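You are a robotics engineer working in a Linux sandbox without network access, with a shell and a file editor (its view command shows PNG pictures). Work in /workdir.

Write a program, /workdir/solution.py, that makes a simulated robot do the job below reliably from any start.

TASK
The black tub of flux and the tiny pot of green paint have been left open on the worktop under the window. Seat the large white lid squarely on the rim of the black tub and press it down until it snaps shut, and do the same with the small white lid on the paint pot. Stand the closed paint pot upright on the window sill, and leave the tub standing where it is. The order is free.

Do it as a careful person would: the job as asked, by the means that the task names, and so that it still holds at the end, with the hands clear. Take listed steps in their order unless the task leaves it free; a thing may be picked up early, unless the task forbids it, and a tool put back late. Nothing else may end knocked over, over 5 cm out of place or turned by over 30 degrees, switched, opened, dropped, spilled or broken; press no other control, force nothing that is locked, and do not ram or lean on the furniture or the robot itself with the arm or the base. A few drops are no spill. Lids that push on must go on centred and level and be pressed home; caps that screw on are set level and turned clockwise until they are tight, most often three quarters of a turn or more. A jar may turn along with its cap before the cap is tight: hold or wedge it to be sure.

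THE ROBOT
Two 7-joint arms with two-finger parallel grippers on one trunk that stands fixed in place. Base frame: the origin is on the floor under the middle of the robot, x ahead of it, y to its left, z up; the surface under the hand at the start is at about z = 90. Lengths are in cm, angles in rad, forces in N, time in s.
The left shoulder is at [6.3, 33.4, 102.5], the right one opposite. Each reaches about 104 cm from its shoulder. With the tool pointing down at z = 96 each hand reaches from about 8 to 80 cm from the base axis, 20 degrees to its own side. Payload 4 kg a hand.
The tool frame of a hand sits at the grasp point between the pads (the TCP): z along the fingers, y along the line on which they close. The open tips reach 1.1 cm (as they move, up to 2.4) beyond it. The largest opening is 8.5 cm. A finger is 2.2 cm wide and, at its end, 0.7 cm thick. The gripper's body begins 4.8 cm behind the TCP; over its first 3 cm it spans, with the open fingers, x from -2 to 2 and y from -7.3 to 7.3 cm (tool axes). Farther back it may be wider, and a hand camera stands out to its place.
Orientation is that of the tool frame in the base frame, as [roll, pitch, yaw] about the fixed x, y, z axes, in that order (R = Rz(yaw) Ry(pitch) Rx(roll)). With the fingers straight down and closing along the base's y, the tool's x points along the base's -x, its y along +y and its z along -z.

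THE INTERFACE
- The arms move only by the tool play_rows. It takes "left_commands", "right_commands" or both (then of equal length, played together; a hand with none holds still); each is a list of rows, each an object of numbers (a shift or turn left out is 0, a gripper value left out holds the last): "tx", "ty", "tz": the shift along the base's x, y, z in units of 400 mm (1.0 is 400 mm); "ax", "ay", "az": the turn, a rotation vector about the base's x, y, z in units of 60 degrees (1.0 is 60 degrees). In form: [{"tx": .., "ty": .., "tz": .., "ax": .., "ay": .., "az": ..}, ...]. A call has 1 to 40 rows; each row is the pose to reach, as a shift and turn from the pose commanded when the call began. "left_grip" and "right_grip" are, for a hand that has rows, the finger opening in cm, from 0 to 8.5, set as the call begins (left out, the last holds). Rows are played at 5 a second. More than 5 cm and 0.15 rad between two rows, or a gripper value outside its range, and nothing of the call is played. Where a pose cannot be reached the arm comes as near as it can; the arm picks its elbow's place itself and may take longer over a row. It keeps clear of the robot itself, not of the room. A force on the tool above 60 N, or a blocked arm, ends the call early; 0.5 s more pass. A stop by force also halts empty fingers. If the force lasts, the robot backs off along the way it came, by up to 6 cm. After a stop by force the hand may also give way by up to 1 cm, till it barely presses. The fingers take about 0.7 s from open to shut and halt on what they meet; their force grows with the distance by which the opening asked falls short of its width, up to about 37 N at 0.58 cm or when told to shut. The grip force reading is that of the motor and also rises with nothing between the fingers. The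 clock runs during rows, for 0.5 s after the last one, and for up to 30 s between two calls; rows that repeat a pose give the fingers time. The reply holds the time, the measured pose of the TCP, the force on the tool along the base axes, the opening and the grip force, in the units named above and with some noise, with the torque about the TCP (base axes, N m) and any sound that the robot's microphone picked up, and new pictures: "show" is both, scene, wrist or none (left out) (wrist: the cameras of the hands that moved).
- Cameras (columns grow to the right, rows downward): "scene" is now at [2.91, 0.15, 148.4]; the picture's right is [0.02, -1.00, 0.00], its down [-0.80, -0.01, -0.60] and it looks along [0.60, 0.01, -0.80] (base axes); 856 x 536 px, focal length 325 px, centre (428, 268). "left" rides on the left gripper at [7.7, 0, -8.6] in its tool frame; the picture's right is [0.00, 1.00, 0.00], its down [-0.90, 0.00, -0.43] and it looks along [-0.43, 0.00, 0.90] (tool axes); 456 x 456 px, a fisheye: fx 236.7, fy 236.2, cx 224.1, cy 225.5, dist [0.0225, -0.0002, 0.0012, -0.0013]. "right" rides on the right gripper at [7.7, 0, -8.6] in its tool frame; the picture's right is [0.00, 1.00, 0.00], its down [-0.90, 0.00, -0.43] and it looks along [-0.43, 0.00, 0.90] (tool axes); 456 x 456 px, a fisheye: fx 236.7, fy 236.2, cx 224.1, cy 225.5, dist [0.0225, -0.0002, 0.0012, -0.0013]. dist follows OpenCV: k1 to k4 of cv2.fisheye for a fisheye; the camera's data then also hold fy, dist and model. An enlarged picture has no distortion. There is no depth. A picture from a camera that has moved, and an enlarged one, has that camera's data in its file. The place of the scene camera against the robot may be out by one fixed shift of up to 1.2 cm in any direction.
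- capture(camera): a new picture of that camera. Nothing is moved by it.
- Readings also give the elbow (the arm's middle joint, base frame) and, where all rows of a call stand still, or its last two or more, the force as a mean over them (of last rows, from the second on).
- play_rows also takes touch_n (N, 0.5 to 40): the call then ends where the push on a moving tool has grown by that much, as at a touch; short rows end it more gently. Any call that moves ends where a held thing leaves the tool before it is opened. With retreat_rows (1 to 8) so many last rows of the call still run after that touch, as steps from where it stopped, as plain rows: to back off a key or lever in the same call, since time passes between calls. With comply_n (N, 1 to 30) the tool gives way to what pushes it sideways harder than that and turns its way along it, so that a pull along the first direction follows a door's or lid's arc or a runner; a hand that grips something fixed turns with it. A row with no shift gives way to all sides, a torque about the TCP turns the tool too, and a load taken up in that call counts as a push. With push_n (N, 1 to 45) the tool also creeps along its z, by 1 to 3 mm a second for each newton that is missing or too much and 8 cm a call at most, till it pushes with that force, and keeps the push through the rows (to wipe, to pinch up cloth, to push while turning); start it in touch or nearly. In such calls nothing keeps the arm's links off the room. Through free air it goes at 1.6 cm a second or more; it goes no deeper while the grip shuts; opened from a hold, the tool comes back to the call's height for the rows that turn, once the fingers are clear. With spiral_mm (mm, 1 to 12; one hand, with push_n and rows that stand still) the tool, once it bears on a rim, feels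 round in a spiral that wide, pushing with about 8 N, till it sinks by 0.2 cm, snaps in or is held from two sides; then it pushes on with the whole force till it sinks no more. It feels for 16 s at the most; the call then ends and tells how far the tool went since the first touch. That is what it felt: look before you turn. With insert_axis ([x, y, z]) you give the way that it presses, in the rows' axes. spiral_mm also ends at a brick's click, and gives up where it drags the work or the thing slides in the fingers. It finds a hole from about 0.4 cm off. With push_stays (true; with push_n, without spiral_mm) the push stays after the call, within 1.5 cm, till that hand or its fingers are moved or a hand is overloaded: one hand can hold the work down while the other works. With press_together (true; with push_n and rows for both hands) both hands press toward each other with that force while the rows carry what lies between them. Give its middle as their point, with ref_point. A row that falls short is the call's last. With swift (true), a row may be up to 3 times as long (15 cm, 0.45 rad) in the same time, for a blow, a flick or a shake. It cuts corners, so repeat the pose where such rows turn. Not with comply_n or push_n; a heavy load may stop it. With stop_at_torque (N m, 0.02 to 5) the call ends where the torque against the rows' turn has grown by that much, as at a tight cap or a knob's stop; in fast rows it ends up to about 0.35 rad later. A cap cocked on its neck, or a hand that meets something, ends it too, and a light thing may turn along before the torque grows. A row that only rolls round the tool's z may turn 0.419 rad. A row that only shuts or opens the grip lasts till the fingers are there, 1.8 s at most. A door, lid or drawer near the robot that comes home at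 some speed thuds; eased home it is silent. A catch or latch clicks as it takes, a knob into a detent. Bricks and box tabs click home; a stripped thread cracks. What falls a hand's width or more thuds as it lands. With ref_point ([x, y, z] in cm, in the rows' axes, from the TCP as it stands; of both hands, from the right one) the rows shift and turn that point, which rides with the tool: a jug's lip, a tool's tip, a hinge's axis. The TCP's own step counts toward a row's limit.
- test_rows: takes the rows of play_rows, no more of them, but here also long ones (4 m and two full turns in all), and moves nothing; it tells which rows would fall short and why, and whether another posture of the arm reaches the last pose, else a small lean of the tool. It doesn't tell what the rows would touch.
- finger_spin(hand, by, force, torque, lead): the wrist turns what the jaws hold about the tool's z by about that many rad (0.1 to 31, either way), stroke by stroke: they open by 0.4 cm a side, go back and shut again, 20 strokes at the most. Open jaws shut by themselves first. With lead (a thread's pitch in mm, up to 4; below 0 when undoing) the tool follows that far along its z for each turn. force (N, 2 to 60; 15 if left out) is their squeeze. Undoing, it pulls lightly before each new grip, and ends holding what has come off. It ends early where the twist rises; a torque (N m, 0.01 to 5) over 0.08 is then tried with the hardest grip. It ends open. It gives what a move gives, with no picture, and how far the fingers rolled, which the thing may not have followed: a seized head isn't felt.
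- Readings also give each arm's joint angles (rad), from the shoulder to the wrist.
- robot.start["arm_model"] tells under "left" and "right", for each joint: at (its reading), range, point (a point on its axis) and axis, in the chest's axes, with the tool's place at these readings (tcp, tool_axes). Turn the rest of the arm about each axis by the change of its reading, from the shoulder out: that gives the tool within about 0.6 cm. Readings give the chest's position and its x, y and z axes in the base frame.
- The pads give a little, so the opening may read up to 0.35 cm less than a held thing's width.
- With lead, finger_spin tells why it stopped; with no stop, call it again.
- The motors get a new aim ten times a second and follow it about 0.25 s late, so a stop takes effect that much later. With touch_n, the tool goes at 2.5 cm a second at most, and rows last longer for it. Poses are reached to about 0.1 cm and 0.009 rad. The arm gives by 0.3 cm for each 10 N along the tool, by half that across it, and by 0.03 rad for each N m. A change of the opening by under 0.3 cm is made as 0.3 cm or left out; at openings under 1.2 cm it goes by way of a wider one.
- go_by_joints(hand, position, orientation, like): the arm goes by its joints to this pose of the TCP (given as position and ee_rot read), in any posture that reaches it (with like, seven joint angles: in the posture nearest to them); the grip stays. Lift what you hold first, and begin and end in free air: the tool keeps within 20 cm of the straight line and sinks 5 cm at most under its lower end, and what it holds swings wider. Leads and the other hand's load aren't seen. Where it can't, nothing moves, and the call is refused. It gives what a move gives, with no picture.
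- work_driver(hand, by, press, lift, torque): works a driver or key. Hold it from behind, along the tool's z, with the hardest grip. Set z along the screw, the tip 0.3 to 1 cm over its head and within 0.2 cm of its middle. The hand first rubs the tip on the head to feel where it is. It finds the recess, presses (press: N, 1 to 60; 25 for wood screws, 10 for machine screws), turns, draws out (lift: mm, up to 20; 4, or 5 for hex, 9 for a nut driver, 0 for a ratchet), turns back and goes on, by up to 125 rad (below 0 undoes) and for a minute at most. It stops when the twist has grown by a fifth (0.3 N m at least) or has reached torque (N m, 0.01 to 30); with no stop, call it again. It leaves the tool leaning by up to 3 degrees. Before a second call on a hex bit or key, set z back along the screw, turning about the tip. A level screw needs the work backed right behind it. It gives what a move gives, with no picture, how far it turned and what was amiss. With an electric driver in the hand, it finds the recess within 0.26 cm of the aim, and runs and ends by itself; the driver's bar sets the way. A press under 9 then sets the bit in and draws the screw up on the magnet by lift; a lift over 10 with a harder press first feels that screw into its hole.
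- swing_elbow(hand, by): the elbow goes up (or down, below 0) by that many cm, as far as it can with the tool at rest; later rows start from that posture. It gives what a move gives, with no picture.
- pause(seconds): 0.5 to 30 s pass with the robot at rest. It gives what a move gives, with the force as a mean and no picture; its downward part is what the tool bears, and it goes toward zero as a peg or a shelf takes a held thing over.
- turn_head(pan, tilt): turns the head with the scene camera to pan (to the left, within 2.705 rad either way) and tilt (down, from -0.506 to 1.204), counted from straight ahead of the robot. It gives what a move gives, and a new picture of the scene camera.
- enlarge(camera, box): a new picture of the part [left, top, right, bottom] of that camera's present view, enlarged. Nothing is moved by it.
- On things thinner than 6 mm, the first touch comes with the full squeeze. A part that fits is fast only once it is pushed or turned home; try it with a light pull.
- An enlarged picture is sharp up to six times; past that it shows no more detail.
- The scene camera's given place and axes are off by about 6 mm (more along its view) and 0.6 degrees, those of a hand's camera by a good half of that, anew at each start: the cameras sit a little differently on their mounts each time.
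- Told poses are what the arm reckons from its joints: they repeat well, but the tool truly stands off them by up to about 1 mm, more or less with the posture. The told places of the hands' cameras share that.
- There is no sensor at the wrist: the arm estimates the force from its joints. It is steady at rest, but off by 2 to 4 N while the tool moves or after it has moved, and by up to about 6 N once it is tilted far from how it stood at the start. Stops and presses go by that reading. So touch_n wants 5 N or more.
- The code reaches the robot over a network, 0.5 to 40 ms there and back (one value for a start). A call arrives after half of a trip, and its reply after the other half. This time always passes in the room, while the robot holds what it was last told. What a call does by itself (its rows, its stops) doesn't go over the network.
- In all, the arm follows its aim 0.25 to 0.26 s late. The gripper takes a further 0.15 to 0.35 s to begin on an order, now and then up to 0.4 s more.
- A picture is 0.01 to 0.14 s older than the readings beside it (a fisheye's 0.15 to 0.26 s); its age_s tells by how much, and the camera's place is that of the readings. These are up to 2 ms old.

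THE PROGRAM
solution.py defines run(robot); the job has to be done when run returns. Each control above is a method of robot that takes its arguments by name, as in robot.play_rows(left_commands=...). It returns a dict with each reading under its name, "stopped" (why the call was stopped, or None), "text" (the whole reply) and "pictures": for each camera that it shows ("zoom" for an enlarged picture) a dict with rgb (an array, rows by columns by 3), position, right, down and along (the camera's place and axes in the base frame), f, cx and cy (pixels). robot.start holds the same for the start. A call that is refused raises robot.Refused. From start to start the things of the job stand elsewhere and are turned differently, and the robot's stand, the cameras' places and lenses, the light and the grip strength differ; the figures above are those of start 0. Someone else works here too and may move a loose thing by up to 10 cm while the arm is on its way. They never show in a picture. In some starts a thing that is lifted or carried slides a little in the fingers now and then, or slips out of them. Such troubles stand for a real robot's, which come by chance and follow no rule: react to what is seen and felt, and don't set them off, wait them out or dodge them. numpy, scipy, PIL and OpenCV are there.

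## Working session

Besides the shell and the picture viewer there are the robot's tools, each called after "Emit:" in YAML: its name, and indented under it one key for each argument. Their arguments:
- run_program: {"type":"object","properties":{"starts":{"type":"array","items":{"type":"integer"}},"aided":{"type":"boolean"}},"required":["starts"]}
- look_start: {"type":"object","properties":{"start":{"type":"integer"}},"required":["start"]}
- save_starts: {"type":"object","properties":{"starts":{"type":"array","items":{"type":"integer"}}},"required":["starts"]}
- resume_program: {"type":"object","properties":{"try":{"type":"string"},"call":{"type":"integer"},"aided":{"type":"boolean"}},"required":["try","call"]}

Start 0 reads:
t: 0.0
left_position: [37.17, 5.8, 115.59]
left_ee_rot: [-3.141, 0.0, -3.142]
left_contact_force: [0.0, 0.0, 0.0]
left_ft_torque: [0.0, 0.0, 0.0]
left_gripper_width: 8.53
left_gripper_force: 0.1
left_joint angles: [0.686, 0.244, -0.038, 1.225, 0.009, 1.674, 2.419]
left_elbow: [14.2, 27.01, 143.3]
right_position: [31.35, -33.65, 119.97]
right_ee_rot: [-3.141, 0.0, 3.141]
right_contact_force: [0.0, 0.0, 0.0]
right_ft_torque: [0.0, 0.0, 0.0]
right_gripper_width: 8.53
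right_gripper_force: 0.1
right_joint angles: [1.381, -0.347, 0.906, 1.504, 0.281, 1.847, 2.714]
right_elbow: [4.19, -46.72, 142.21]
chest position: [-0.0, 0.01, 102.47]
chest axes: [[1.0, -0.0002, 0.0], [0.0002, 1.0, 0.0], [0.0, 0.0, 1.0]]
head pan, tilt: [0.017, 0.922]
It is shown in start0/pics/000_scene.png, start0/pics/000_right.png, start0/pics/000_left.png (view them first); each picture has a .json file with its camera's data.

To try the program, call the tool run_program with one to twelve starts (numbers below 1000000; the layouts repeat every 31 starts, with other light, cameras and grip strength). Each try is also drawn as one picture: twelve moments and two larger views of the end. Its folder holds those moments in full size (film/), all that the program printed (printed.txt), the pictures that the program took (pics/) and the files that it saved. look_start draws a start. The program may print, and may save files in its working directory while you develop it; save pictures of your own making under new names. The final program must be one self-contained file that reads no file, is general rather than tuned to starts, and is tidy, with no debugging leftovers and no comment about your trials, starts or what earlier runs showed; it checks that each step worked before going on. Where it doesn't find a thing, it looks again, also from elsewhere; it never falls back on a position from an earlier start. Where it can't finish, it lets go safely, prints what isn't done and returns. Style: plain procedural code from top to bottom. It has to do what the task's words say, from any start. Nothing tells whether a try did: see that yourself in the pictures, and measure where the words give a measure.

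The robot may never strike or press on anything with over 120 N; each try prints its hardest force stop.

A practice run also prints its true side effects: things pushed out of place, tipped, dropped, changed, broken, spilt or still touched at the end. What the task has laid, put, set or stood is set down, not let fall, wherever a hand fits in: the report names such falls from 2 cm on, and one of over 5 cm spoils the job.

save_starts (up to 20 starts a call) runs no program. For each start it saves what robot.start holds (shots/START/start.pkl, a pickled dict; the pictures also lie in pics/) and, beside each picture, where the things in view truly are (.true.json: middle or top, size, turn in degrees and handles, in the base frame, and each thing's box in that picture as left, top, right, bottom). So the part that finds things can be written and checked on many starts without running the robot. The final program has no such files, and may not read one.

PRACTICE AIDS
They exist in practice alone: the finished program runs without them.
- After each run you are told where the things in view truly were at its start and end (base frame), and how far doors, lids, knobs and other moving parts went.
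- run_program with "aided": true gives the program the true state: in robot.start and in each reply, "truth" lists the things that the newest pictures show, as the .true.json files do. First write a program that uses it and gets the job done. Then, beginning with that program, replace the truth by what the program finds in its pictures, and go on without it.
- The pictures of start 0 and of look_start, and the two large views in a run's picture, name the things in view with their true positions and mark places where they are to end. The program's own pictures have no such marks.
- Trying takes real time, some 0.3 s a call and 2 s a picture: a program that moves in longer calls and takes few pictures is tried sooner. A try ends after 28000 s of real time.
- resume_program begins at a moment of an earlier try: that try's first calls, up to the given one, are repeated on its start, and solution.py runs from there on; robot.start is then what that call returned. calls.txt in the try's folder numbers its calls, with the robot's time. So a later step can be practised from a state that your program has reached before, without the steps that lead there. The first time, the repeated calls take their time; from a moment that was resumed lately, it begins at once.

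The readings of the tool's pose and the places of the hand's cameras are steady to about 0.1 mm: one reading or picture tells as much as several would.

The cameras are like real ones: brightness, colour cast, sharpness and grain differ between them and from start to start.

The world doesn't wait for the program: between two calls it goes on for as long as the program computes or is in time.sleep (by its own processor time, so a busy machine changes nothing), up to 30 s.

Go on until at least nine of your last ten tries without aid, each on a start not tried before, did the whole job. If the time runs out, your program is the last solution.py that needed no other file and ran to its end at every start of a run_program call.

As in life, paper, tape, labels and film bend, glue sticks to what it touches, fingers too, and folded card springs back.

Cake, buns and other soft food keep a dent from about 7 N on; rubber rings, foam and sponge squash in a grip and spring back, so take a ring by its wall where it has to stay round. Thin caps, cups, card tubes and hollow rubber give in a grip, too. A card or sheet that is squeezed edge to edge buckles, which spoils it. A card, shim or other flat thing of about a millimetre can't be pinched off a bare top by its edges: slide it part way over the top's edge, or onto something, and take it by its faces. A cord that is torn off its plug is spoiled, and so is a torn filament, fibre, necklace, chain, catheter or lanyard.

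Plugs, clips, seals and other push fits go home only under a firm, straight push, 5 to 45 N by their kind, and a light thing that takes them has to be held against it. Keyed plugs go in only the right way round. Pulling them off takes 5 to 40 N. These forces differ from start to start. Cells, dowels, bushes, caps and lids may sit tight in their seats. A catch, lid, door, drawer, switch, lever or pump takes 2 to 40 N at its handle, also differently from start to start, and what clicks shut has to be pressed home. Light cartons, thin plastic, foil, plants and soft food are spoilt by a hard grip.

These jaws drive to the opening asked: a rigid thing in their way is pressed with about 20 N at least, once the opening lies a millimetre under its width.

```bash
cd /workdir; ls -laR . | head -50; for f in start0/pics/*.json; do echo $f; cat $f; echo; done; nproc; python3 -c "import cv2, numpy, scipy; print(cv2.__version__, numpy.__version__, scipy.__version__)"
```

```text
.:
total 16
drwxr-xr-x  4 agent agent 4096 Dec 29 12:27 .
drwxr-xr-x 22 root  root  4096 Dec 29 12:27 ..
drwxr-xr-x  2 agent agent 4096 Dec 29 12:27 pics
drwxr-xr-x  3 agent agent 4096 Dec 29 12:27 start0

./pics:
total 8
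drwxr-xr-x 2 agent agent 4096 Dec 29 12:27 .
drwxr-xr-x 4 agent agent 4096 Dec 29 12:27 ..

./start0:
total 12
drwxr-xr-x 3 agent agent 4096 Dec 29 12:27 .
drwxr-xr-x 4 agent agent 4096 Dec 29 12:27 ..
drwxr-xr-x 2 agent agent 4096 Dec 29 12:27 pics

./start0/pics:
total 1184
drwxr-xr-x 2 agent agent   4096 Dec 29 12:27 .
drwxr-xr-x 3 agent agent   4096 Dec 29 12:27 ..
-rw-r--r-- 1 agent agent    270 Jan  1  1970 000_left.json
-rw-r--r-- 1 agent agent 261340 Jan  1  1970 000_left.png
-rw-r--r-- 1 agent agent    272 Jan  1  1970 000_right.json
-rw-r--r-- 1 agent agent 310633 Jan  1  1970 000_right.png
-rw-r--r-- 1 agent agent    192 Jan  1  1970 000_scene.json
-rw-r--r-- 1 agent agent 616545 Jan  1  1970 000_scene.png
start0/pics/000_left.json
{"position": [29.42, 5.75, 124.22], "right": [-0.0003, 1.0, -0.0001], "down": [0.9028, 0.0004, 0.4301], "along": [0.4301, 0.0001, -0.9028], "f": 236.7, "cx": 224.1, "cy": 225.5, "fy": 236.2, "dist": [0.0225, -0.0002, 0.0012, -0.0013], "model": "fisheye", "age_s": 0.219}
start0/pics/000_right.json
{"position": [23.7, -33.68, 128.57], "right": [-0.0004, 1.0, -0.0009], "down": [0.9031, 0.0007, 0.4294], "along": [0.4294, -0.0007, -0.9031], "f": 236.7, "cx": 224.1, "cy": 225.5, "fy": 236.2, "dist": [0.0225, -0.0002, 0.0012, -0.0013], "model": "fisheye", "age_s": 0.259}
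start0/pics/000_scene.json
{"position": [2.91, 0.15, 148.4], "right": [0.017, -0.9999, 0.0], "down": [-0.7967, -0.0136, -0.6042], "along": [0.6042, 0.0103, -0.7968], "f": 324.9, "cx": 428.0, "cy": 268.0, "age_s": 0.029}
2
4.12.0 2.3.5 1.16.1
```

View /workdir/start0/pics/000_scene.png

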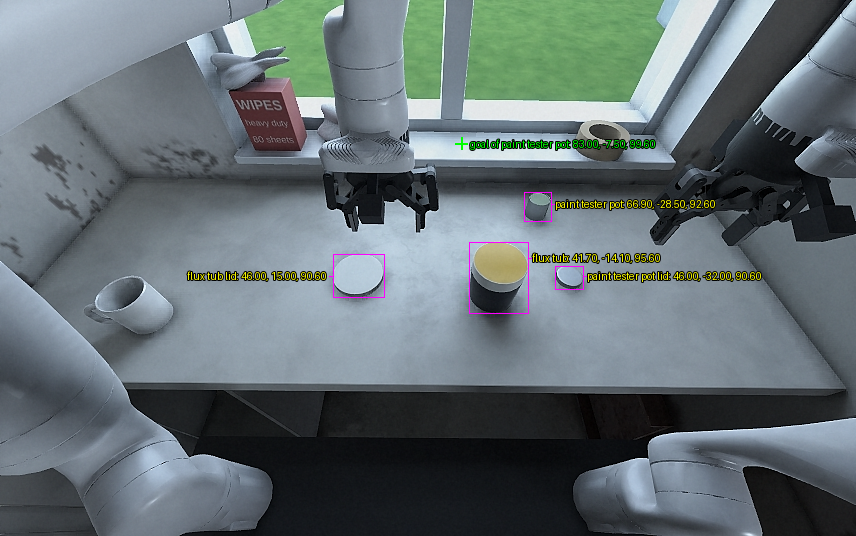

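View /workdir/start0/pics/000_left.png

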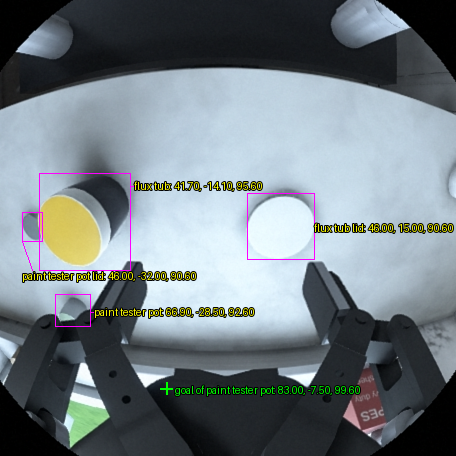

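View /workdir/start0/pics/000_right.png

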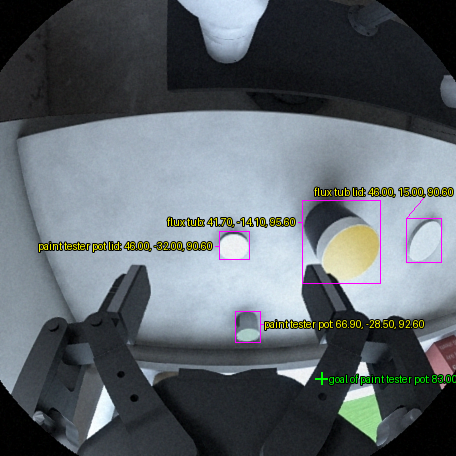

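Emit:
save_starts:
  starts: [0,1,2,3,4,5,6,7,8,9,10,11,12,13,14,15,16,17,18,19]

```text
shots/0: start.pkl, pics/000_scene.true.json, pics/000_right.true.json, pics/000_left.true.json
shots/1: start.pkl, pics/000_scene.true.json, pics/000_right.true.json, pics/000_left.true.json
shots/2: start.pkl, pics/000_scene.true.json, pics/000_right.true.json, pics/000_left.true.json
shots/3: start.pkl, pics/000_scene.true.json, pics/000_right.true.json, pics/000_left.true.json
shots/4: start.pkl, pics/000_scene.true.json, pics/000_right.true.json, pics/000_left.true.json
shots/5: start.pkl, pics/000_scene.true.json, pics/000_right.true.json, pics/000_left.true.json
shots/6: start.pkl, pics/000_scene.true.json, pics/000_right.true.json, pics/000_left.true.json
shots/7: start.pkl, pics/000_scene.true.json, pics/000_right.true.json, pics/000_left.true.json
shots/8: start.pkl, pics/000_scene.true.json, pics/000_right.true.json, pics/000_left.true.json
shots/9: start.pkl, pics/000_scene.true.json, pics/000_right.true.json, pics/000_left.true.json
shots/10: start.pkl, pics/000_scene.true.json, pics/000_right.true.json, pics/000_left.true.json
shots/11: start.pkl, pics/000_scene.true.json, pics/000_right.true.json, pics/000_left.true.json
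shots/12: start.pkl, pics/000_scene.true.json, pics/000_right.true.json, pics/000_left.true.json
shots/13: start.pkl, pics/000_scene.true.json, pics/000_right.true.json, pics/000_left.true.json
shots/14: start.pkl, pics/000_scene.true.json, pics/000_right.true.json, pics/000_left.true.json
shots/15: start.pkl, pics/000_scene.true.json, pics/000_right.true.json, pics/000_left.true.json
shots/16: start.pkl, pics/000_scene.true.json, pics/000_right.true.json, pics/000_left.true.json
shots/17: start.pkl, pics/000_scene.true.json, pics/000_right.true.json, pics/000_left.true.json
shots/18: start.pkl, pics/000_scene.true.json, pics/000_right.true.json, pics/000_left.true.json
shots/19: start.pkl, pics/000_scene.true.json, pics/000_right.true.json, pics/000_left.true.json
```

Emit:
look_start:
  start: 1

```text
t: 0.0
left_position: [35.25, 13.21, 118.52]
left_ee_rot: [-3.141, 0.002, -3.141]
left_contact_force: [0.0, 0.0, 0.0]
left_ft_torque: [0.0, 0.0, 0.0]
left_gripper_width: 8.51
left_gripper_force: 0.1
left_joint angles: [0.504, 0.105, -0.101, 1.302, 0.01, 1.735, 2.538]
left_elbow: [10.1, 31.41, 144.31]
right_position: [33.24, -17.56, 121.09]
right_ee_rot: [-3.142, -0.002, 3.141]
right_contact_force: [0.0, 0.0, 0.0]
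right_ft_torque: [0.0, 0.0, 0.0]
right_gripper_width: 8.51
right_gripper_force: 0.1
right_joint angles: [0.538, 0.019, 0.028, 1.312, -0.002, 1.812, 2.632]
right_elbow: [6.92, -33.1, 144.5]
chest position: [-0.0, -0.01, 102.48]
chest axes: [[1.0, -0.0002, 0.0], [0.0002, 1.0, 0.0], [0.0, 0.0, 1.0]]
head pan, tilt: [-0.159, 0.536]
pictures: runs/002_start1/pics/000_scene.png, runs/002_start1/pics/000_right.png, runs/002_start1/pics/000_left.png
```

```bash
cd /workdir; ls shots/0 shots/0/pics; cat shots/0/pics/000_scene.true.json; echo; python3 -c "
import pickle
d=pickle.load(open('shots/0/start.pkl','rb'))
for k,v in d.items():
    if k=='pictures':
        for c,p in v.items():
            print(c,{kk:(vv if kk!='rgb' else vv.shape) for kk,vv in p.items()})
    else: print(repr(k),v)
"
```

```text
shots/0:
pics
start.pkl

shots/0/pics:
000_left.json
000_left.png
000_left.true.json
000_right.json
000_right.png
000_right.true.json
000_scene.json
000_scene.png
000_scene.true.json
{"time_s": 0.0, "things": [{"name": "flux tub", "centre": [41.7, -14.1, 95.6], "size": [10.4, 10.2, 11.2], "yaw": 125.0, "tilt": 0, "foot_top_z": [90.0, 101.2], "box": [469, 242, 528, 313]}, {"name": "paint tester pot", "centre": [66.9, -28.5, 92.6], "size": [5.1, 5.1, 5.2], "yaw": 8.0, "tilt": 0, "foot_top_z": [90.0, 95.2], "box": [524, 192, 551, 221]}, {"name": "garden window sill", "top": [83.0, -7.5, 99.6], "size": [110.0, 12.0], "yaw": -90.0}, {"name": "flux tub lid", "centre": [46.0, 15.0, 90.6], "size": [11.4, 11.1, 1.2], "yaw": -90.0, "tilt": 0, "foot_top_z": [90.0, 91.2], "box": [333, 254, 384, 297]}, {"name": "paint tester pot lid", "centre": [46.0, -32.0, 90.6], "size": [5.8, 5.6, 1.2], "yaw": -90.0, "tilt": 0, "foot_top_z": [90.0, 91.2], "box": [555, 266, 583, 289]}]}
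'stopped' None
'text' t: 0.0
left_position: [37.17, 5.8, 115.59]
left_ee_rot: [-3.141, 0.0, -3.142]
left_contact_force: [0.0, 0.0, 0.0]
left_ft_torque: [0.0, 0.0, 0.0]
left_gripper_width: 8.53
left_gripper_force: 0.1
left_joint angles: [0.686, 0.244, -0.038, 1.225, 0.009, 1.674, 2.419]
left_elbow: [14.2, 27.01, 143.3]
right_position: [31.35, -33.65, 119.97]
right_ee_rot: [-3.141, 0.0, 3.141]
right_contact_force: [0.0, 0.0, 0.0]
right_ft_torque: [0.0, 0.0, 0.0]
right_gripper_width: 8.53
right_gripper_force: 0.1
right_joint angles: [1.381, -0.347, 0.906, 1.504, 0.281, 1.847, 2.714]
right_elbow: [4.19, -46.72, 142.21]
chest position: [-0.0, 0.01, 102.47]
chest axes: [[1.0, -0.0002, 0.0], [0.0002, 1.0, 0.0], [0.0, 0.0, 1.0]]
head pan, tilt: [0.017, 0.922]
't' 0.0
'left_position' [37.17, 5.8, 115.59]
'left_ee_rot' [-3.141, 0.0, -3.142]
'left_contact_force' [0.0, 0.0, 0.0]
'left_ft_torque' [0.0, 0.0, 0.0]
'left_gripper_width' 8.53
'left_gripper_force' 0.1
'left_joint angles' [0.686, 0.244, -0.038, 1.225, 0.009, 1.674, 2.419]
'left_elbow' [14.2, 27.01, 143.3]
'right_position' [31.35, -33.65, 119.97]
'right_ee_rot' [-3.141, 0.0, 3.141]
'right_contact_force' [0.0, 0.0, 0.0]
'right_ft_torque' [0.0, 0.0, 0.0]
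'right_gripper_width' 8.53
'right_gripper_force' 0.1
'right_joint angles' [1.381, -0.347, 0.906, 1.504, 0.281, 1.847, 2.714]
'right_elbow' [4.19, -46.72, 142.21]
'chest position' [-0.0, 0.01, 102.47]
'chest axes' [[1.0, -0.0002, 0.0], [0.0002, 1.0, 0.0], [0.0, 0.0, 1.0]]
'head pan, tilt' [0.017, 0.922]
scene {'position': array([  2.91,   0.15, 148.4 ]), 'right': array([ 0.017 , -0.9999,  0.    ]), 'down': array([-0.7967, -0.0136, -0.6042]), 'along': array([ 0.6042,  0.0103, -0.7968]), 'f': 324.9, 'cx': 428.0, 'cy': 268.0, 'age_s': 0.029, 'rgb': (536, 856, 3)}
right {'position': array([ 23.7 , -33.68, 128.57]), 'right': array([-4.e-04,  1.e+00, -9.e-04]), 'down': array([9.031e-01, 7.000e-04, 4.294e-01]), 'along': array([ 4.294e-01, -7.000e-04, -9.031e-01]), 'f': 236.7, 'cx': 224.1, 'cy': 225.5, 'fy': 236.2, 'dist': array([ 0.0225, -0.0002,  0.0012, -0.0013]), 'model': 'fisheye', 'age_s': 0.259, 'rgb': (456, 456, 3)}
left {'position': array([ 29.42,   5.75, 124.22]), 'right': array([-3.e-04,  1.e+00, -1.e-04]), 'down': array([9.028e-01, 4.000e-04, 4.301e-01]), 'along': array([ 4.301e-01,  1.000e-04, -9.028e-01]), 'f': 236.7, 'cx': 224.1, 'cy': 225.5, 'fy': 236.2, 'dist': array([ 0.0225, -0.0002,  0.0012, -0.0013]), 'model': 'fisheye', 'age_s': 0.219, 'rgb': (456, 456, 3)}
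'arm_model' {'left': {'at': [0.68644, 0.24365, -0.03875, 1.22487, 0.00942, 1.67342, 2.41885], 'range': [[-3.05433, 3.05433], [-2.19911, 2.19911], [-3.05433, 3.05433], [0.03491, 2.53073], [-3.05433, 3.05433], [-2.04204, 2.04204], [-3.05433, 3.05433]], 'point': [[6.0, 33.0, -12.84], [6.34, 33.42, 0.0], [10.67, 30.69, 20.42], [14.17, 27.0, 40.84], [29.29, 12.8, 42.98], [37.18, 5.81, 44.06], [37.17, 5.8, 27.32]], 'axis': [[0.0, 0.0, -1.0], [0.6338, 0.7735, 0.0], [0.1866, -0.1529, 0.9705], [0.6625, 0.749, -0.0094], [0.7458, -0.6583, 0.1024], [0.6618, 0.7497, 0.0001], [0.0, 0.0001, -1.0]], 'slides': [False, False, False, False, False, False, False], 'tcp': [37.17, 5.8, 13.11], 'tool_axes': [[-1.0, 0.0004, 0.0], [0.0004, 1.0, 0.0001], [0.0, 0.0001, -1.0]]}, 'right': {'at': [1.38108, -0.34645, 0.906, 1.50482, 0.28135, 1.84621, 2.71451], 'range': [[-3.05433, 3.05433], [-2.19911, 2.19911], [-3.05433, 3.05433], [0.03491, 2.53073], [-3.05433, 3.05433], [-2.04204, 2.04204], [-3.05433, 3.05433]], 'point': [[6.0, -33.0, -12.84], [6.53, -33.1, 0.0], [5.81, -40.24, 19.79], [4.16, -46.72, 39.75], [22.13, -37.87, 45.57], [31.4, -33.63, 48.44], [31.38, -33.62, 31.69]], 'axis': [[0.0, 0.0, 1.0], [-0.9821, 0.1886, 0.0], [0.064, 0.3335, -0.9406], [-0.4663, 0.8433, 0.2672], [-0.8762, -0.3986, -0.2711], [-0.4141, 0.9103, -0.0001], [0.0008, 0.0005, 1.0]], 'slides': [False, False, False, False, False, False, False], 'tcp': [31.37, -33.63, 17.49], 'tool_axes': [[-1.0, 0.0001, 0.0008], [0.0001, 1.0, -0.0005], [-0.0008, -0.0005, -1.0]]}}
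```

Emit:
save_starts:
  starts: [20,21,22,23,24,25,26,27,28,29,30]

```text
shots/20: start.pkl, pics/000_scene.true.json, pics/000_right.true.json, pics/000_left.true.json
shots/21: start.pkl, pics/000_scene.true.json, pics/000_right.true.json, pics/000_left.true.json
shots/22: start.pkl, pics/000_scene.true.json, pics/000_right.true.json, pics/000_left.true.json
shots/23: start.pkl, pics/000_scene.true.json, pics/000_right.true.json, pics/000_left.true.json
shots/24: start.pkl, pics/000_scene.true.json, pics/000_right.true.json, pics/000_left.true.json
shots/25: start.pkl, pics/000_scene.true.json, pics/000_right.true.json, pics/000_left.true.json
shots/26: start.pkl, pics/000_scene.true.json, pics/000_right.true.json, pics/000_left.true.json
shots/27: start.pkl, pics/000_scene.true.json, pics/000_right.true.json, pics/000_left.true.json
shots/28: start.pkl, pics/000_scene.true.json, pics/000_right.true.json, pics/000_left.true.json
shots/29: start.pkl, pics/000_scene.true.json, pics/000_right.true.json, pics/000_left.true.json
shots/30: start.pkl, pics/000_scene.true.json, pics/000_right.true.json, pics/000_left.true.json
```

View /workdir/runs/002_start1/pics/000_scene.png

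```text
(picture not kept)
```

```bash
cd /workdir; python3 -c "
import json,pickle
for s in range(31):
    T={}
    for c in ['scene','left','right']:
        for t in json.load(open(f'shots/{s}/pics/000_{c}.true.json'))['things']:
            T[t['name']]=t
    d=pickle.load(open(f'shots/{s}/start.pkl','rb'))
    print(s, ' | '.join(f\"{n[:4]+n[-3:]} {t.get('centre',t.get('top'))} {t['size']} {t['yaw']}\" for n,t in sorted(T.items())))
    print('     ',d['left_position'],d['right_position'],d['head pan, tilt'],d['pictures']['scene']['f'],d['pictures']['scene']['position'], d['chest position'])
"
python3 -c "
from PIL import Image
for k in range(4):
    W=Image.new('RGB',(856*2,536*4))
    for i in range(8):
        s=k*8+i
        if s>30: break
        W.paste(Image.open(f'/workdir/shots/{s}/pics/000_scene.png'),((i%2)*856,(i//2)*536))
    W.save(f'/tmp/m{k}.png')
"
```

```text
0 fluxtub [41.7, -14.1, 95.6] [10.4, 10.2, 11.2] 125.0 | fluxlid [46.0, 15.0, 90.6] [11.4, 11.1, 1.2] -90.0 | gardill [83.0, -7.5, 99.6] [110.0, 12.0] -90.0 | painpot [66.9, -28.5, 92.6] [5.1, 5.1, 5.2] 8.0 | painlid [46.0, -32.0, 90.6] [5.8, 5.6, 1.2] -90.0
      [37.17, 5.8, 115.59] [31.35, -33.65, 119.97] [0.017, 0.922] 324.9 [  2.91   0.15 148.4 ] [-0.0, 0.01, 102.47]
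1 fluxtub [61.6, -4.4, 95.6] [10.4, 10.2, 11.2] 144.0 | fluxlid [51.0, 15.0, 90.6] [11.4, 11.1, 1.2] -90.0 | gardill [88.0, -7.5, 99.6] [110.0, 12.0] -90.0 | painpot [75.7, -6.8, 92.6] [5.1, 5.1, 5.2] 106.0 | painlid [51.0, -32.0, 90.6] [5.8, 5.6, 1.2] -90.0
      [35.25, 13.21, 118.52] [33.24, -17.56, 121.09] [-0.159, 0.536] 328.3 [  4.82  -1.66 152.11] [-0.0, -0.01, 102.48]
2 fluxtub [64.0, 11.6, 95.6] [10.4, 10.2, 11.2] -129.0 | fluxlid [46.0, 20.0, 90.6] [11.4, 11.1, 1.2] -90.0 | gardill [83.0, -2.5, 99.6] [110.0, 12.0] -90.0 | painpot [55.6, -11.9, 92.6] [5.1, 5.1, 5.2] 164.0 | painlid [46.0, -27.0, 90.6] [5.8, 5.6, 1.2] -90.0
      [34.26, 15.45, 122.98] [42.21, -18.09, 115.63] [0.209, 0.593] 372.0 [  4.51   2.14 151.52] [0.0, -0.01, 102.49]Traceback (most recent call last):
  File "<string>", line 9, in <module>
    print(s, ' | '.join(f"{n[:4]+n[-3:]} {t.get('centre',t.get('top'))} {t['size']} {t['yaw']}" for n,t in sorted(T.items())))
             ~~~~~~~~~~^^^^^^^^^^^^^^^^^^^^^^^^^^^^^^^^^^^^^^^^^^^^^^^^^^^^^^^^^^^^^^^^^^^^^^^^^^^^^^^^^^^^^^^^^^^^^^^^^^^^^^
  File "<string>", line 9, in <genexpr>
    print(s, ' | '.join(f"{n[:4]+n[-3:]} {t.get('centre',t.get('top'))} {t['size']} {t['yaw']}" for n,t in sorted(T.items())))
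                                                                         ~^^^^^^^^
KeyError: 'size'
```

View /tmp/m0.png

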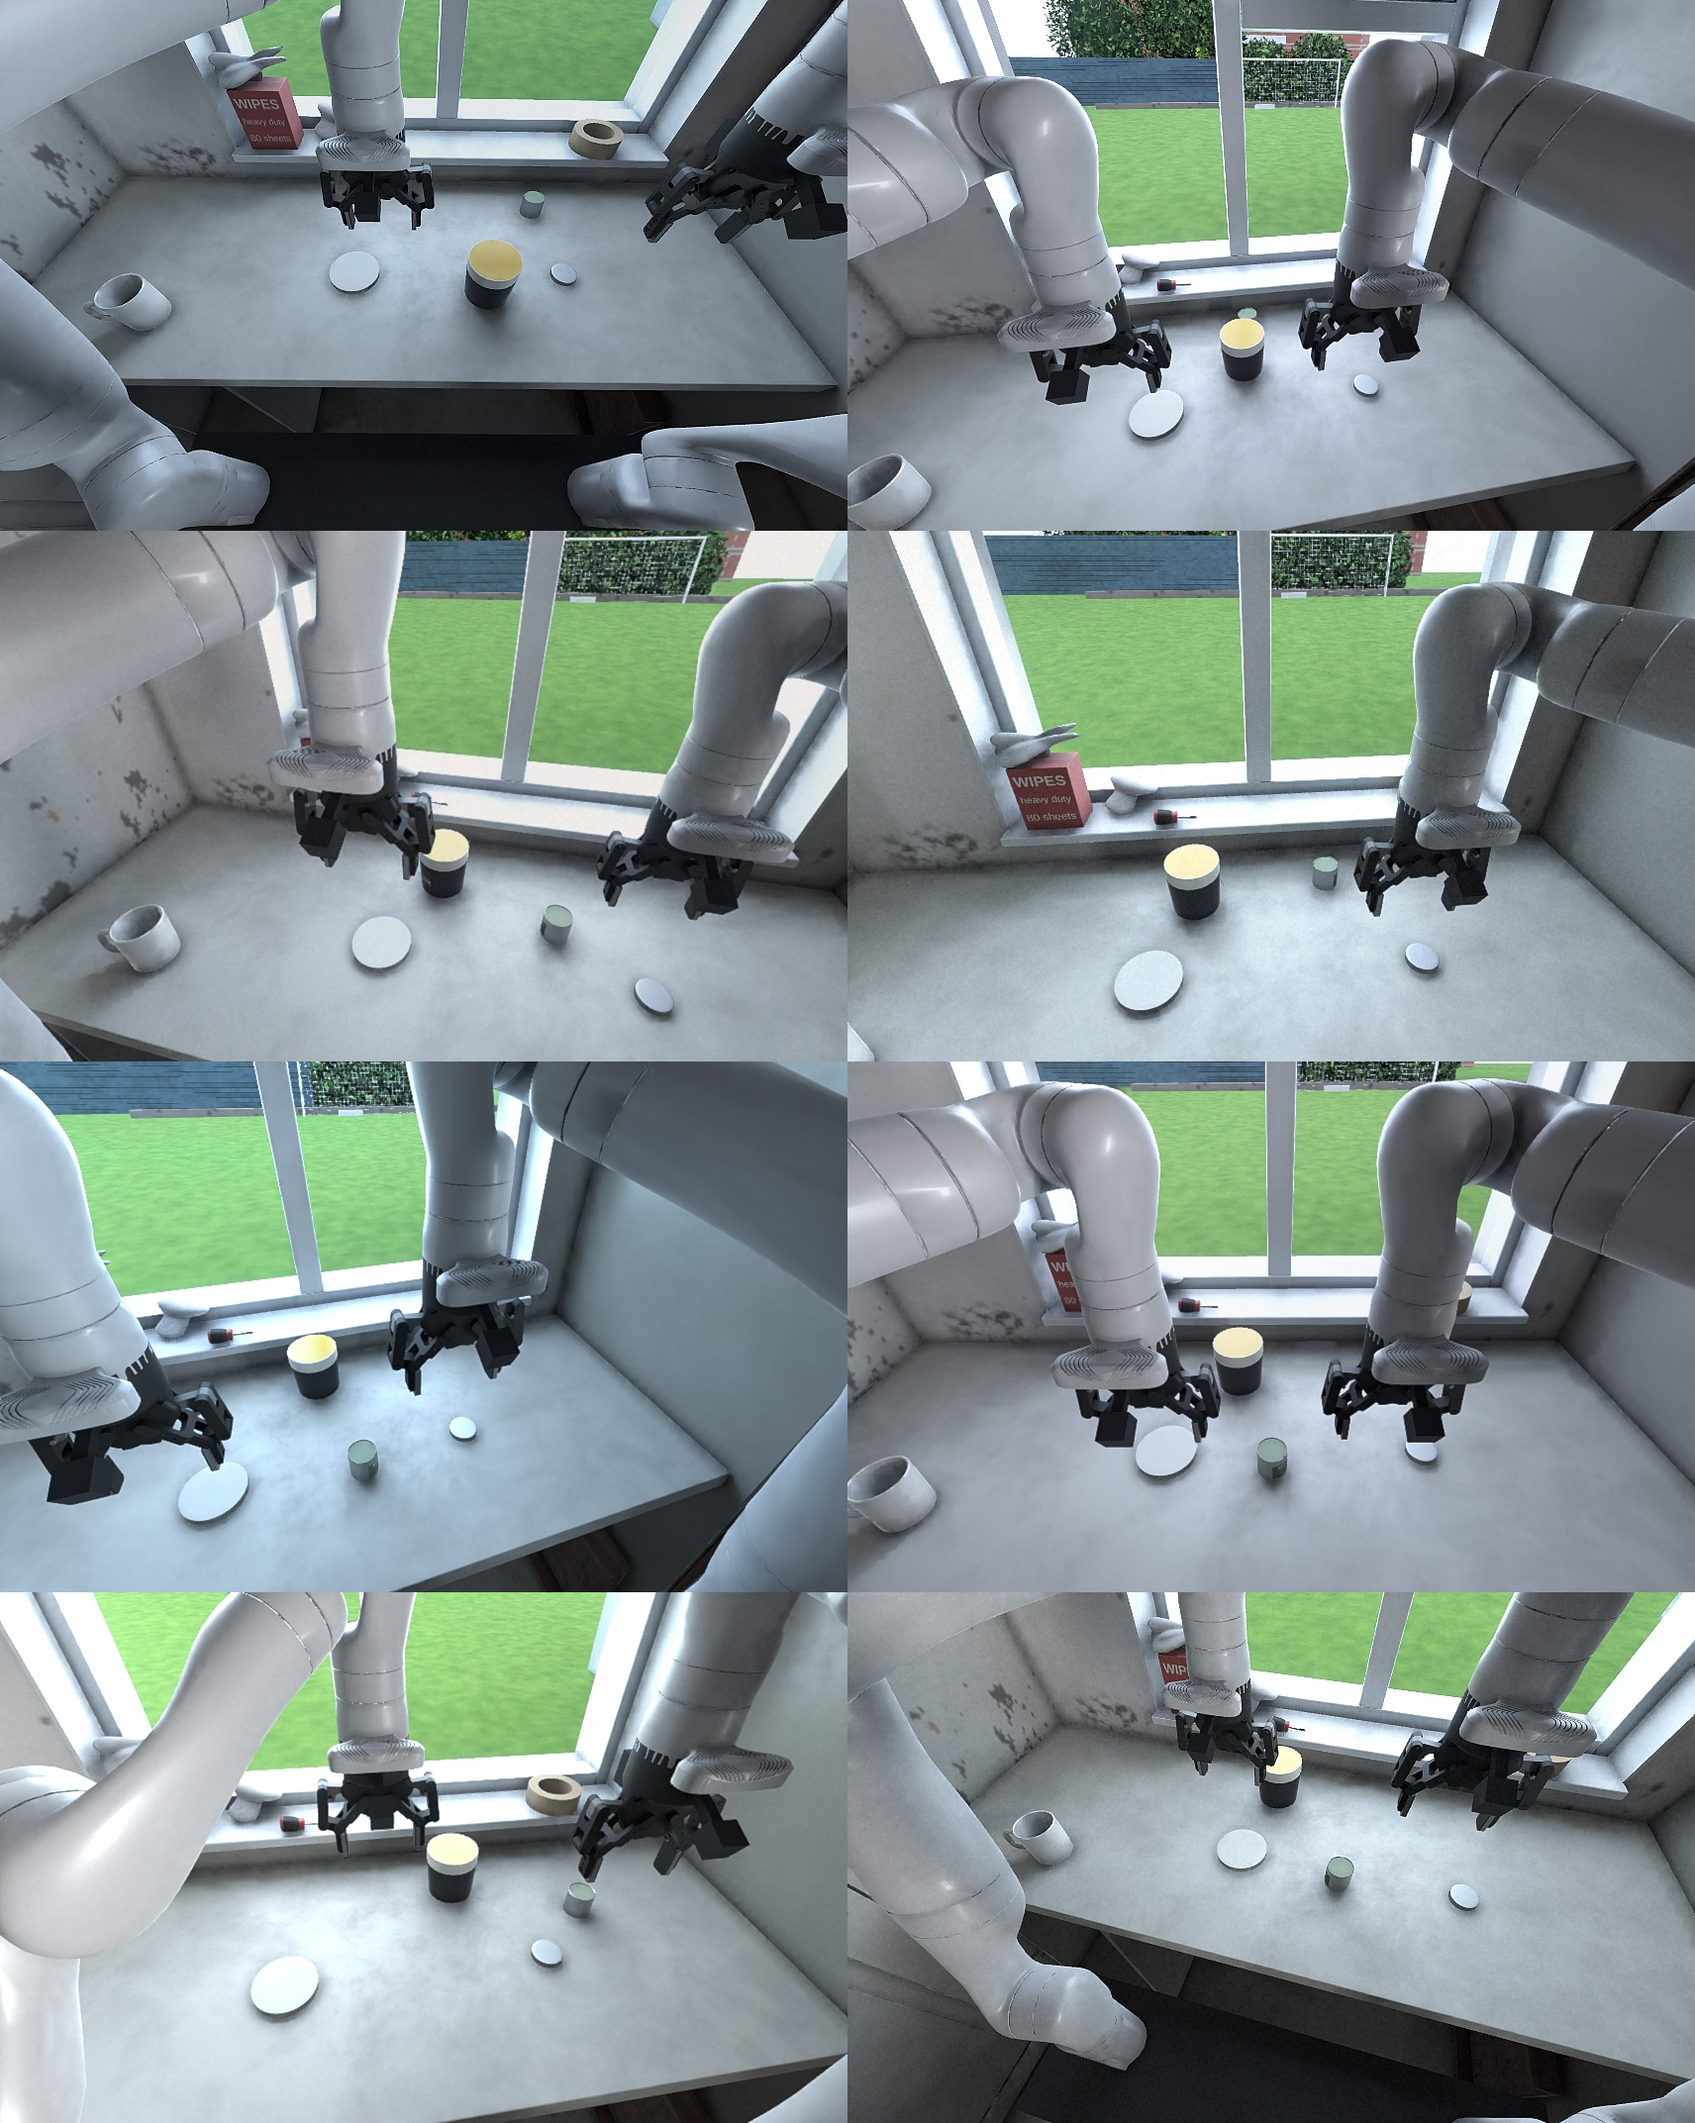

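```bash
cd /workdir; python3 -c "
import json,pickle
for s in range(31):
    T={}
    for c in ['scene','left','right']:
        for t in json.load(open(f'shots/{s}/pics/000_{c}.true.json'))['things']:
            T[t['name']]=t
    d=pickle.load(open(f'shots/{s}/start.pkl','rb'))
    g=lambda n:(T[n].get('centre',T[n].get('top'))[:2], T[n].get('yaw')) if n in T else None
    print(s,'tub',g('flux tub'),'L',g('flux tub lid'),'pot',g('paint tester pot'),'l',g('paint tester pot lid'),'sill',g('garden window sill'), 'f',d['pictures']['scene']['f'], [t for n,t in T.items() if 'size' not in t or n not in('flux tub','flux tub lid','paint tester pot','paint tester pot lid','garden window sill')] if s<6 else '', {tuple(t.get('foot_top_z',())) for t in T.values()} if s%10==0 else '')
"

```

```text
0 tub ([41.7, -14.1], 125.0) L ([46.0, 15.0], -90.0) pot ([66.9, -28.5], 8.0) l ([46.0, -32.0], -90.0) sill ([83.0, -7.5], -90.0) f 324.9 [] {(90.0, 95.2), (90.0, 101.2), (), (90.0, 91.2)}
1 tub ([61.6, -4.4], 144.0) L ([51.0, 15.0], -90.0) pot ([75.7, -6.8], 106.0) l ([51.0, -32.0], -90.0) sill ([88.0, -7.5], -90.0) f 328.3 [] 
2 tub ([64.0, 11.6], -129.0) L ([46.0, 20.0], -90.0) pot ([55.6, -11.9], 164.0) l ([46.0, -27.0], -90.0) sill ([83.0, -2.5], -90.0) f 372.0 [] 
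3 tub ([68.6, 8.3], 20.0) L None pot ([72.2, -19.0], -4.0) l ([51.0, -32.0], -90.0) sill ([88.0, -7.5], -90.0) f 415.9 [{'name': 'mug', 'centre': [39.4, 56.7, 94.5], 'size': [11.7, 7.8, 9.0], 'yaw': 110.0, 'tilt': 0, 'foot_top_z': [90.0, 99.0], 'handles': [[37.6, 61.6, 95.1]]}, {'name': 'store door lever', 'centre': [11.2, 86.8, 105.0], 'handles': [[8.1, 79.6, 105.0]], 'moves': 'turns', 'axis': [0.0, -1.0, 0.0], 'pivot': [14.6, 84.6, 105.0], 'now': -0.0, 'shut_open': [0.0, 40.0]}] 
4 tub ([73.5, 0.4], -7.0) L ([51.0, 20.0], -90.0) pot ([48.2, -5.9], -24.0) l ([51.0, -27.0], -90.0) sill ([88.0, -2.5], -90.0) f 375.3 [] 
5 tub ([70.2, 7.6], 47.0) L ([51.0, 20.0], -90.0) pot ([47.8, 0.5], -33.0) l ([51.0, -27.0], -90.0) sill ([88.0, -2.5], -90.0) f 401.4 [] 
6 tub ([66.2, -17.8], 21.0) L ([46.0, 15.0], -90.0) pot ([56.4, -42.7], 72.0) l ([46.0, -32.0], -90.0) sill ([83.0, -7.5], -90.0) f 404.4  
7 tub ([65.6, 16.6], 95.0) L ([46.0, 20.0], -90.0) pot ([43.6, -1.6], 179.0) l ([46.0, -27.0], -90.0) sill ([83.0, -2.5], -90.0) f 348.2  
8 tub ([78.5, 16.2], 66.0) L ([56.0, 20.0], -90.0) pot ([76.6, -2.6], 93.0) l ([56.0, -27.0], -90.0) sill ([93.0, -2.5], -90.0) f 434.8  
9 tub ([44.8, 7.9], 19.0) L ([51.0, 25.0], -90.0) pot ([63.9, -7.3], -9.0) l ([51.0, -22.0], -90.0) sill ([88.0, 2.5], -90.0) f 380.4  
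10 tub ([58.6, -3.5], -43.0) L ([51.0, 20.0], -90.0) pot ([69.1, -22.9], 23.0) l ([51.0, -27.0], -90.0) sill ([88.0, -2.5], -90.0) f 382.8  {(90.0, 95.2), (90.0, 101.2), (), (90.0, 91.2)}
11 tub ([44.3, -10.1], 91.0) L ([56.0, 20.0], -90.0) pot ([44.6, -23.0], -94.0) l ([56.0, -27.0], -90.0) sill None f 432.5  
12 tub ([76.7, 12.1], 73.0) L ([56.0, 20.0], -90.0) pot ([50.2, -1.9], -113.0) l ([56.0, -27.0], -90.0) sill ([93.0, -2.5], -90.0) f 321.8  
13 tub ([80.0, -11.8], -102.0) L ([56.0, 15.0], -90.0) pot ([67.6, -22.8], 3.0) l ([56.0, -32.0], -90.0) sill ([93.0, -7.5], -90.0) f 325.5  
14 tub ([73.9, 1.7], 28.0) L ([56.0, 20.0], -90.0) pot ([80.9, -17.6], -2.0) l ([56.0, -27.0], -90.0) sill ([93.0, -2.5], -90.0) f 331.9  
15 tub ([76.3, 16.4], 1.0) L ([56.0, 20.0], -90.0) pot ([70.9, -7.5], 45.0) l ([56.0, -27.0], -90.0) sill ([93.0, -2.5], -90.0) f 343.2  
16 tub ([80.4, -2.1], -55.0) L ([56.0, 15.0], -90.0) pot ([61.4, -21.8], -26.0) l ([56.0, -32.0], -90.0) sill ([93.0, -7.5], -90.0) f 346.1  
17 tub ([53.4, 5.9], -2.0) L ([51.0, 20.0], -90.0) pot ([65.8, -13.4], -164.0) l ([51.0, -27.0], -90.0) sill ([88.0, -2.5], -90.0) f 359.8  
18 tub ([63.7, 10.3], 15.0) L ([46.0, 20.0], -90.0) pot ([70.8, -17.4], 66.0) l ([46.0, -27.0], -90.0) sill ([83.0, -2.5], -90.0) f 430.8  
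19 tub ([70.9, -7.2], -118.0) L ([51.0, 20.0], -90.0) pot ([48.9, -14.4], 44.0) l ([51.0, -27.0], -90.0) sill ([88.0, -2.5], -90.0) f 320.9  
20 tub ([70.2, 9.0], -177.0) L ([56.0, 15.0], -90.0) pot ([47.6, -10.4], -62.0) l ([56.0, -32.0], -90.0) sill ([93.0, -7.5], -90.0) f 348.3  {(90.0, 95.2), (90.0, 101.2), (), (90.0, 91.2)}
21 tub ([49.2, 4.4], 97.0) L ([46.0, 20.0], -90.0) pot ([57.5, -22.9], -127.0) l ([46.0, -27.0], -90.0) sill ([83.0, -2.5], -90.0) f 376.4  
22 tub ([56.4, 4.2], -175.0) L ([51.0, 20.0], -90.0) pot ([53.9, -12.4], -98.0) l ([51.0, -27.0], -90.0) sill ([88.0, -2.5], -90.0) f 394.6  
23 tub ([72.2, 8.6], 141.0) L ([51.0, 20.0], -90.0) pot ([72.4, -11.4], -139.0) l ([51.0, -27.0], -90.0) sill ([88.0, -2.5], -90.0) f 323.8  
24 tub ([57.5, -0.5], -80.0) L None pot ([37.6, -20.4], 78.0) l ([46.0, -32.0], -90.0) sill ([83.0, -7.5], -90.0) f 334.3  
25 tub ([74.3, 8.6], 72.0) L ([51.0, 20.0], -90.0) pot ([59.2, -4.2], 65.0) l ([51.0, -27.0], -90.0) sill ([88.0, -2.5], -90.0) f 381.4  
26 tub ([80.7, -6.2], -52.0) L ([56.0, 25.0], -90.0) pot ([75.3, -26.4], -70.0) l ([56.0, -22.0], -90.0) sill ([93.0, 2.5], -90.0) f 395.7  
27 tub ([68.6, 9.6], -93.0) L ([56.0, 15.0], -90.0) pot ([61.9, -8.7], -102.0) l ([56.0, -32.0], -90.0) sill ([93.0, -7.5], -90.0) f 392.6  
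28 tub ([54.3, -13.2], 0.0) L ([56.0, 15.0], -90.0) pot ([75.3, -27.4], 126.0) l ([56.0, -32.0], -90.0) sill ([93.0, -7.5], -90.0) f 417.5  
29 tub ([69.7, 0.8], 146.0) L ([51.0, 20.0], -90.0) pot ([56.2, -18.6], -29.0) l ([51.0, -27.0], -90.0) sill ([88.0, -2.5], -90.0) f 392.6  
30 tub ([60.1, 15.7], -9.0) L None pot ([60.1, -13.7], -57.0) l ([46.0, -27.0], -90.0) sill ([83.0, -2.5], -90.0) f 380.4  {(90.0, 95.2), (90.0, 101.2), (90.0, 91.2), (90.0, 99.0), ()}
```

```bash
mkdir -p /workdir/dev; cd /workdir; cat > dev/base.py <<'EOF'
import numpy as np, cv2
from scipy.spatial.transform import Rotation as Rot
S={}
def note(r):
    S['r']=r
    for t in r.get('truth',[]) or []:
        S.setdefault('T',{})[t['name']]=t
    return r
def pose(h):
    r=S['r']; return np.array(r[h+'_position'],float), Rot.from_euler('xyz',r[h+'_ee_rot'])
def ori(yaw,tilt=0,az=0):
    """fingers down, camera side toward yaw (deg); then tips swung by tilt toward az"""
    R=Rot.from_euler('xyz',[np.pi,0,np.radians(yaw)])
    a=np.radians(az)
    return Rot.from_rotvec(np.radians(tilt)*np.array([np.sin(a),-np.cos(a),0]))*R
def rows_for(h,p,R,n):
    p0,R0=pose(h); d=np.array(p)-p0; w=(R*R0.inv()).as_rotvec() if R is not None else np.zeros(3)
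    out=[]
    for i in range(1,n+1):
        s=i/n
        out.append(dict(zip(['tx','ty','tz','ax','ay','az'],map(float,list(d*s/40)+list(w*s/(np.pi/3))))))
    return out
def move(robot,goals,step=3.5,hold=0,**kw):
    n=1
    for h,(p,R) in goals.items():
        p0,R0=pose(h)
        n=max(n,int(np.ceil(np.linalg.norm(np.array(p)-p0)/step)),int(np.ceil((R*R0.inv()).magnitude()/0.13)) if R is not None else 1)
    n=min(n,40-hold)
    a={}
    for h,(p,R) in goals.items():
        rr=rows_for(h,p,R,n); a[h+'_commands']=rr+[rr[-1]]*hold
    r=note(robot.play_rows(**a,**kw))
    for h,(p,R) in goals.items():
        p1,R1=pose(h)
        print('t%.1f'%r['t'],h,'goal',np.round(p,2),'err',np.round(p1-p,2),'rot %.3f'%((R*R1.inv()).magnitude() if R is not None else 0),'F',r[h+'_contact_force'],'w',r[h+'_gripper_width'],'stop',r['stopped'])
    return r
def project(pic,P):
    d=np.atleast_2d(P)-pic['position']
    x,y,z=d@pic['right'],d@pic['down'],d@pic['along']
    if pic.get('model')=='fisheye':
        r=np.hypot(x,y)+1e-9; th=np.arctan2(r,z); k=pic['dist']
        td=th*(1+k[0]*th**2+k[1]*th**4+k[2]*th**6+k[3]*th**8)
        return np.c_[pic['cx']+pic['f']*td*x/r,pic['cy']+pic['fy']*td*y/r]
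    return np.c_[pic['cx']+pic['f']*x/z,pic['cy']+pic.get('fy',pic['f'])*y/z]
def zoom(robot,cam,pic,P,half):
    u,v=project(pic,P)[0]
    r=robot.enlarge(camera=cam,box=[int(u-half),int(v-half),int(u+half),int(v+half)])
    z=r['pictures']['zoom']
    print('zoom',[int(u-half),int(v-half),int(u+half),int(v+half)],{k:(v if k!='rgb' else v.shape) for k,v in z.items()})
    return z
EOF
cat dev/base.py > solution.py; cat >> solution.py <<'EOF'
def run(robot):
    note(robot.start); T=S['T']
    tub=np.array(T['flux tub']['centre']);L=np.array(T['flux tub lid']['centre']);pot=np.array(T['paint tester pot']['centre']);l=np.array(T['paint tester pot lid']['centre'])
    r=move(robot,{'left':([35,45,122],ori(180)),'right':([35,-45,122],ori(180))})
    print(r['text'])
    r=note(robot.turn_head(pan=0,tilt=0.8)); sc=r['pictures']['scene']
    for P in (tub,L,pot,l): zoom(robot,'scene',sc,P,40)
    r=move(robot,{'left':(L+[0,0,8],ori(180)),'right':(l+[0,0,6],ori(180))},show='wrist')
    zoom(robot,'left',r['pictures']['left'],L,90)
    zoom(robot,'right',r['pictures']['right'],l,60)
    r=move(robot,{'right':(pot+[-5,0,8],ori(180))},show='wrist')
    zoom(robot,'right',r['pictures']['right'],pot,60)
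    r=move(robot,{'right':(pot+[-5,0,22],ori(180))})
    r=move(robot,{'right':(tub+[0,0,16],ori(180))},show='wrist')
    zoom(robot,'right',r['pictures']['right'],tub+[0,0,5.6],90)
    print(robot.test_rows(right_commands=[{'tx':1.2}]))
EOF
```

```text
(no output)
```

Emit:
run_program:
  starts: [0]
  aided: true

```text
start 0: the program ran to its end; ended at 14 s after 15 calls; force stops 0; side effects: none; picture: runs/004_start0/film.png
truly, at the start (base frame, cm): flux tub middle [41.7, -14.1, 95.6], turned 125.0 degrees; paint tester pot middle [66.9, -28.5, 92.6], turned 8.0 degrees; garden window sill top [83.0, -7.5, 99.6], turned -90.0 degrees; flux tub lid middle [46.0, 15.0, 90.6], turned -90.0 degrees; paint tester pot lid middle [46.0, -32.0, 90.6], turned -90.0 degrees
truly, at the end (base frame, cm): flux tub middle [41.7, -14.1, 95.6], turned 125.0 degrees; paint tester pot middle [66.9, -28.5, 92.6], turned 8.0 degrees; garden window sill top [83.0, -7.5, 99.6], turned -90.0 degrees; flux tub lid middle [46.0, 15.0, 90.6], turned -90.0 degrees; paint tester pot lid middle [46.0, -32.0, 90.6], turned -90.0 degrees; stubby screwdriver middle [79.5, 13.0, 101.2], turned -85.0 degrees; mug middle [34.4, 56.7, 94.5], turned 110.0 degrees; crumpled rag middle [87.4, 24.1, 103.8]; wipes box middle [82.8, 39.0, 107.1], turned -90.0 degrees
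-0.2, -1.0, -0.9] w 8.53 stop None
zoom [164, 214, 284, 334] {'position': array([ 54.32, -28.57, 109.21]), 'right': array([-1.2e-03,  1.0e+00,  4.0e-04]), 'down': array([0.9044, 0.001 , 0.4267]), 'along': array([ 4.267e-01,  8.000e-04, -9.044e-01]), 'f': 821.0, 'cx': 228.2, 'cy': 41.8, 'age_s': 0.238, 'rgb': (456, 456, 3)}
t12.0 right goal [ 61.9 -28.5 114.6] err [-0.06 -0.05  0.06] rot 0.005 F [0.8, -0.9, -1.3] w 8.53 stop None
t14.1 right goal [ 41.7 -14.1 111.6] err [ 0.01 -0.09  0.  ] rot 0.007 F [1.6, -0.8, -0.7] w 8.53 stop None
zoom [136, 120, 316, 300] {'position': array([ 33.99, -14.12, 120.18]), 'right': array([ 0.0015,  1.    , -0.0057]), 'down': array([0.9015, 0.0012, 0.4329]), 'along': array([ 0.4329, -0.0058, -0.9015]), 'f': 534.6, 'cx': 222.5, 'cy': 270.5, 'age_s': 0.235, 'rgb': (456, 456, 3)}
{'stopped': None, 'text': 'right hand would fall short: row 1 (row 1: joint 1 at its end (1 is at the shoulder); short by 31.2 cm and 0.0 rad; no clear posture reaches the last pose from here)', 'right hand would fall short': 'row 1 (row 1: joint 1 at its end (1 is at the shoulder); short by 31.2 cm and 0.0 rad; no clear posture reaches the last pose from here)', 'truth': [{'name': 'flux tub', 'centre': [41.7, -14.1, 95.6], 'size': [10.4, 10.2, 11.2], 'yaw': 125.0, 'tilt': 0, 'foot_top_z': [90.0, 101.2]}, {'name': 'paint tester pot', 'centre': [66.9, -28.5, 92.6], 'size': [5.1, 5.1, 5.2], 'yaw': 8.0, 'tilt': 0, 'foot_top_z': [90.0, 95.2]}, {'name': 'garden window sill', 'top': [83.0, -7.5, 99.6], 'size': [110.0, 12.0], 'yaw': -90.0}, {'name': 'flux tub lid', 'centre': [46.0, 15.0, 90.6], 'size': [11.4, 11.1, 1.2], 'yaw': -90.0, 'tilt': 0, 'foot_top_z': [90.0, 91.2]}, {'name': 'paint tester pot lid', 'centre': [46.0, -32.0, 90.6], 'size': [5.8, 5.6, 1.2], 'yaw': -90.0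, 'tilt': 0, 'foot_top_z': [90.0, 91.2]}, {'name': 'stubby screwdriver', 'centre': [79.5, 13.0, 101.2], 'size': [9.5, 3.6, 3.3], 'yaw': -85.0, 'tilt': 0, 'foot_top_z': [99.6, 102.9], 'handles': [[79.3, 15.6, 101.2]]}, {'name': 'mug', 'centre': [34.4, 56.7, 94.5], 'size': [11.7, 7.8, 9.0], 'yaw': 110.0, 'tilt': 0, 'foot_top_z': [90.0, 99.0], 'handles': [[32.6, 61.6, 95.1]]}, {'name': 'crumpled rag', 'centre': [87.4, 24.1, 103.8], 'corners': [[91.2, 28.0, 105.7], [84.9, 29.3, 101.4], [84.9, 18.0, 104.9], [88.3, 18.0, 104.0]], 'top_z': 107.1}, {'name': 'wipes box', 'centre': [82.8, 39.0, 107.1], 'size': [12.0, 7.5, 15.0], 'yaw': -90.0, 'tilt': 0, 'foot_top_z': [99.6, 114.6]}], 'pictures': {}}
```

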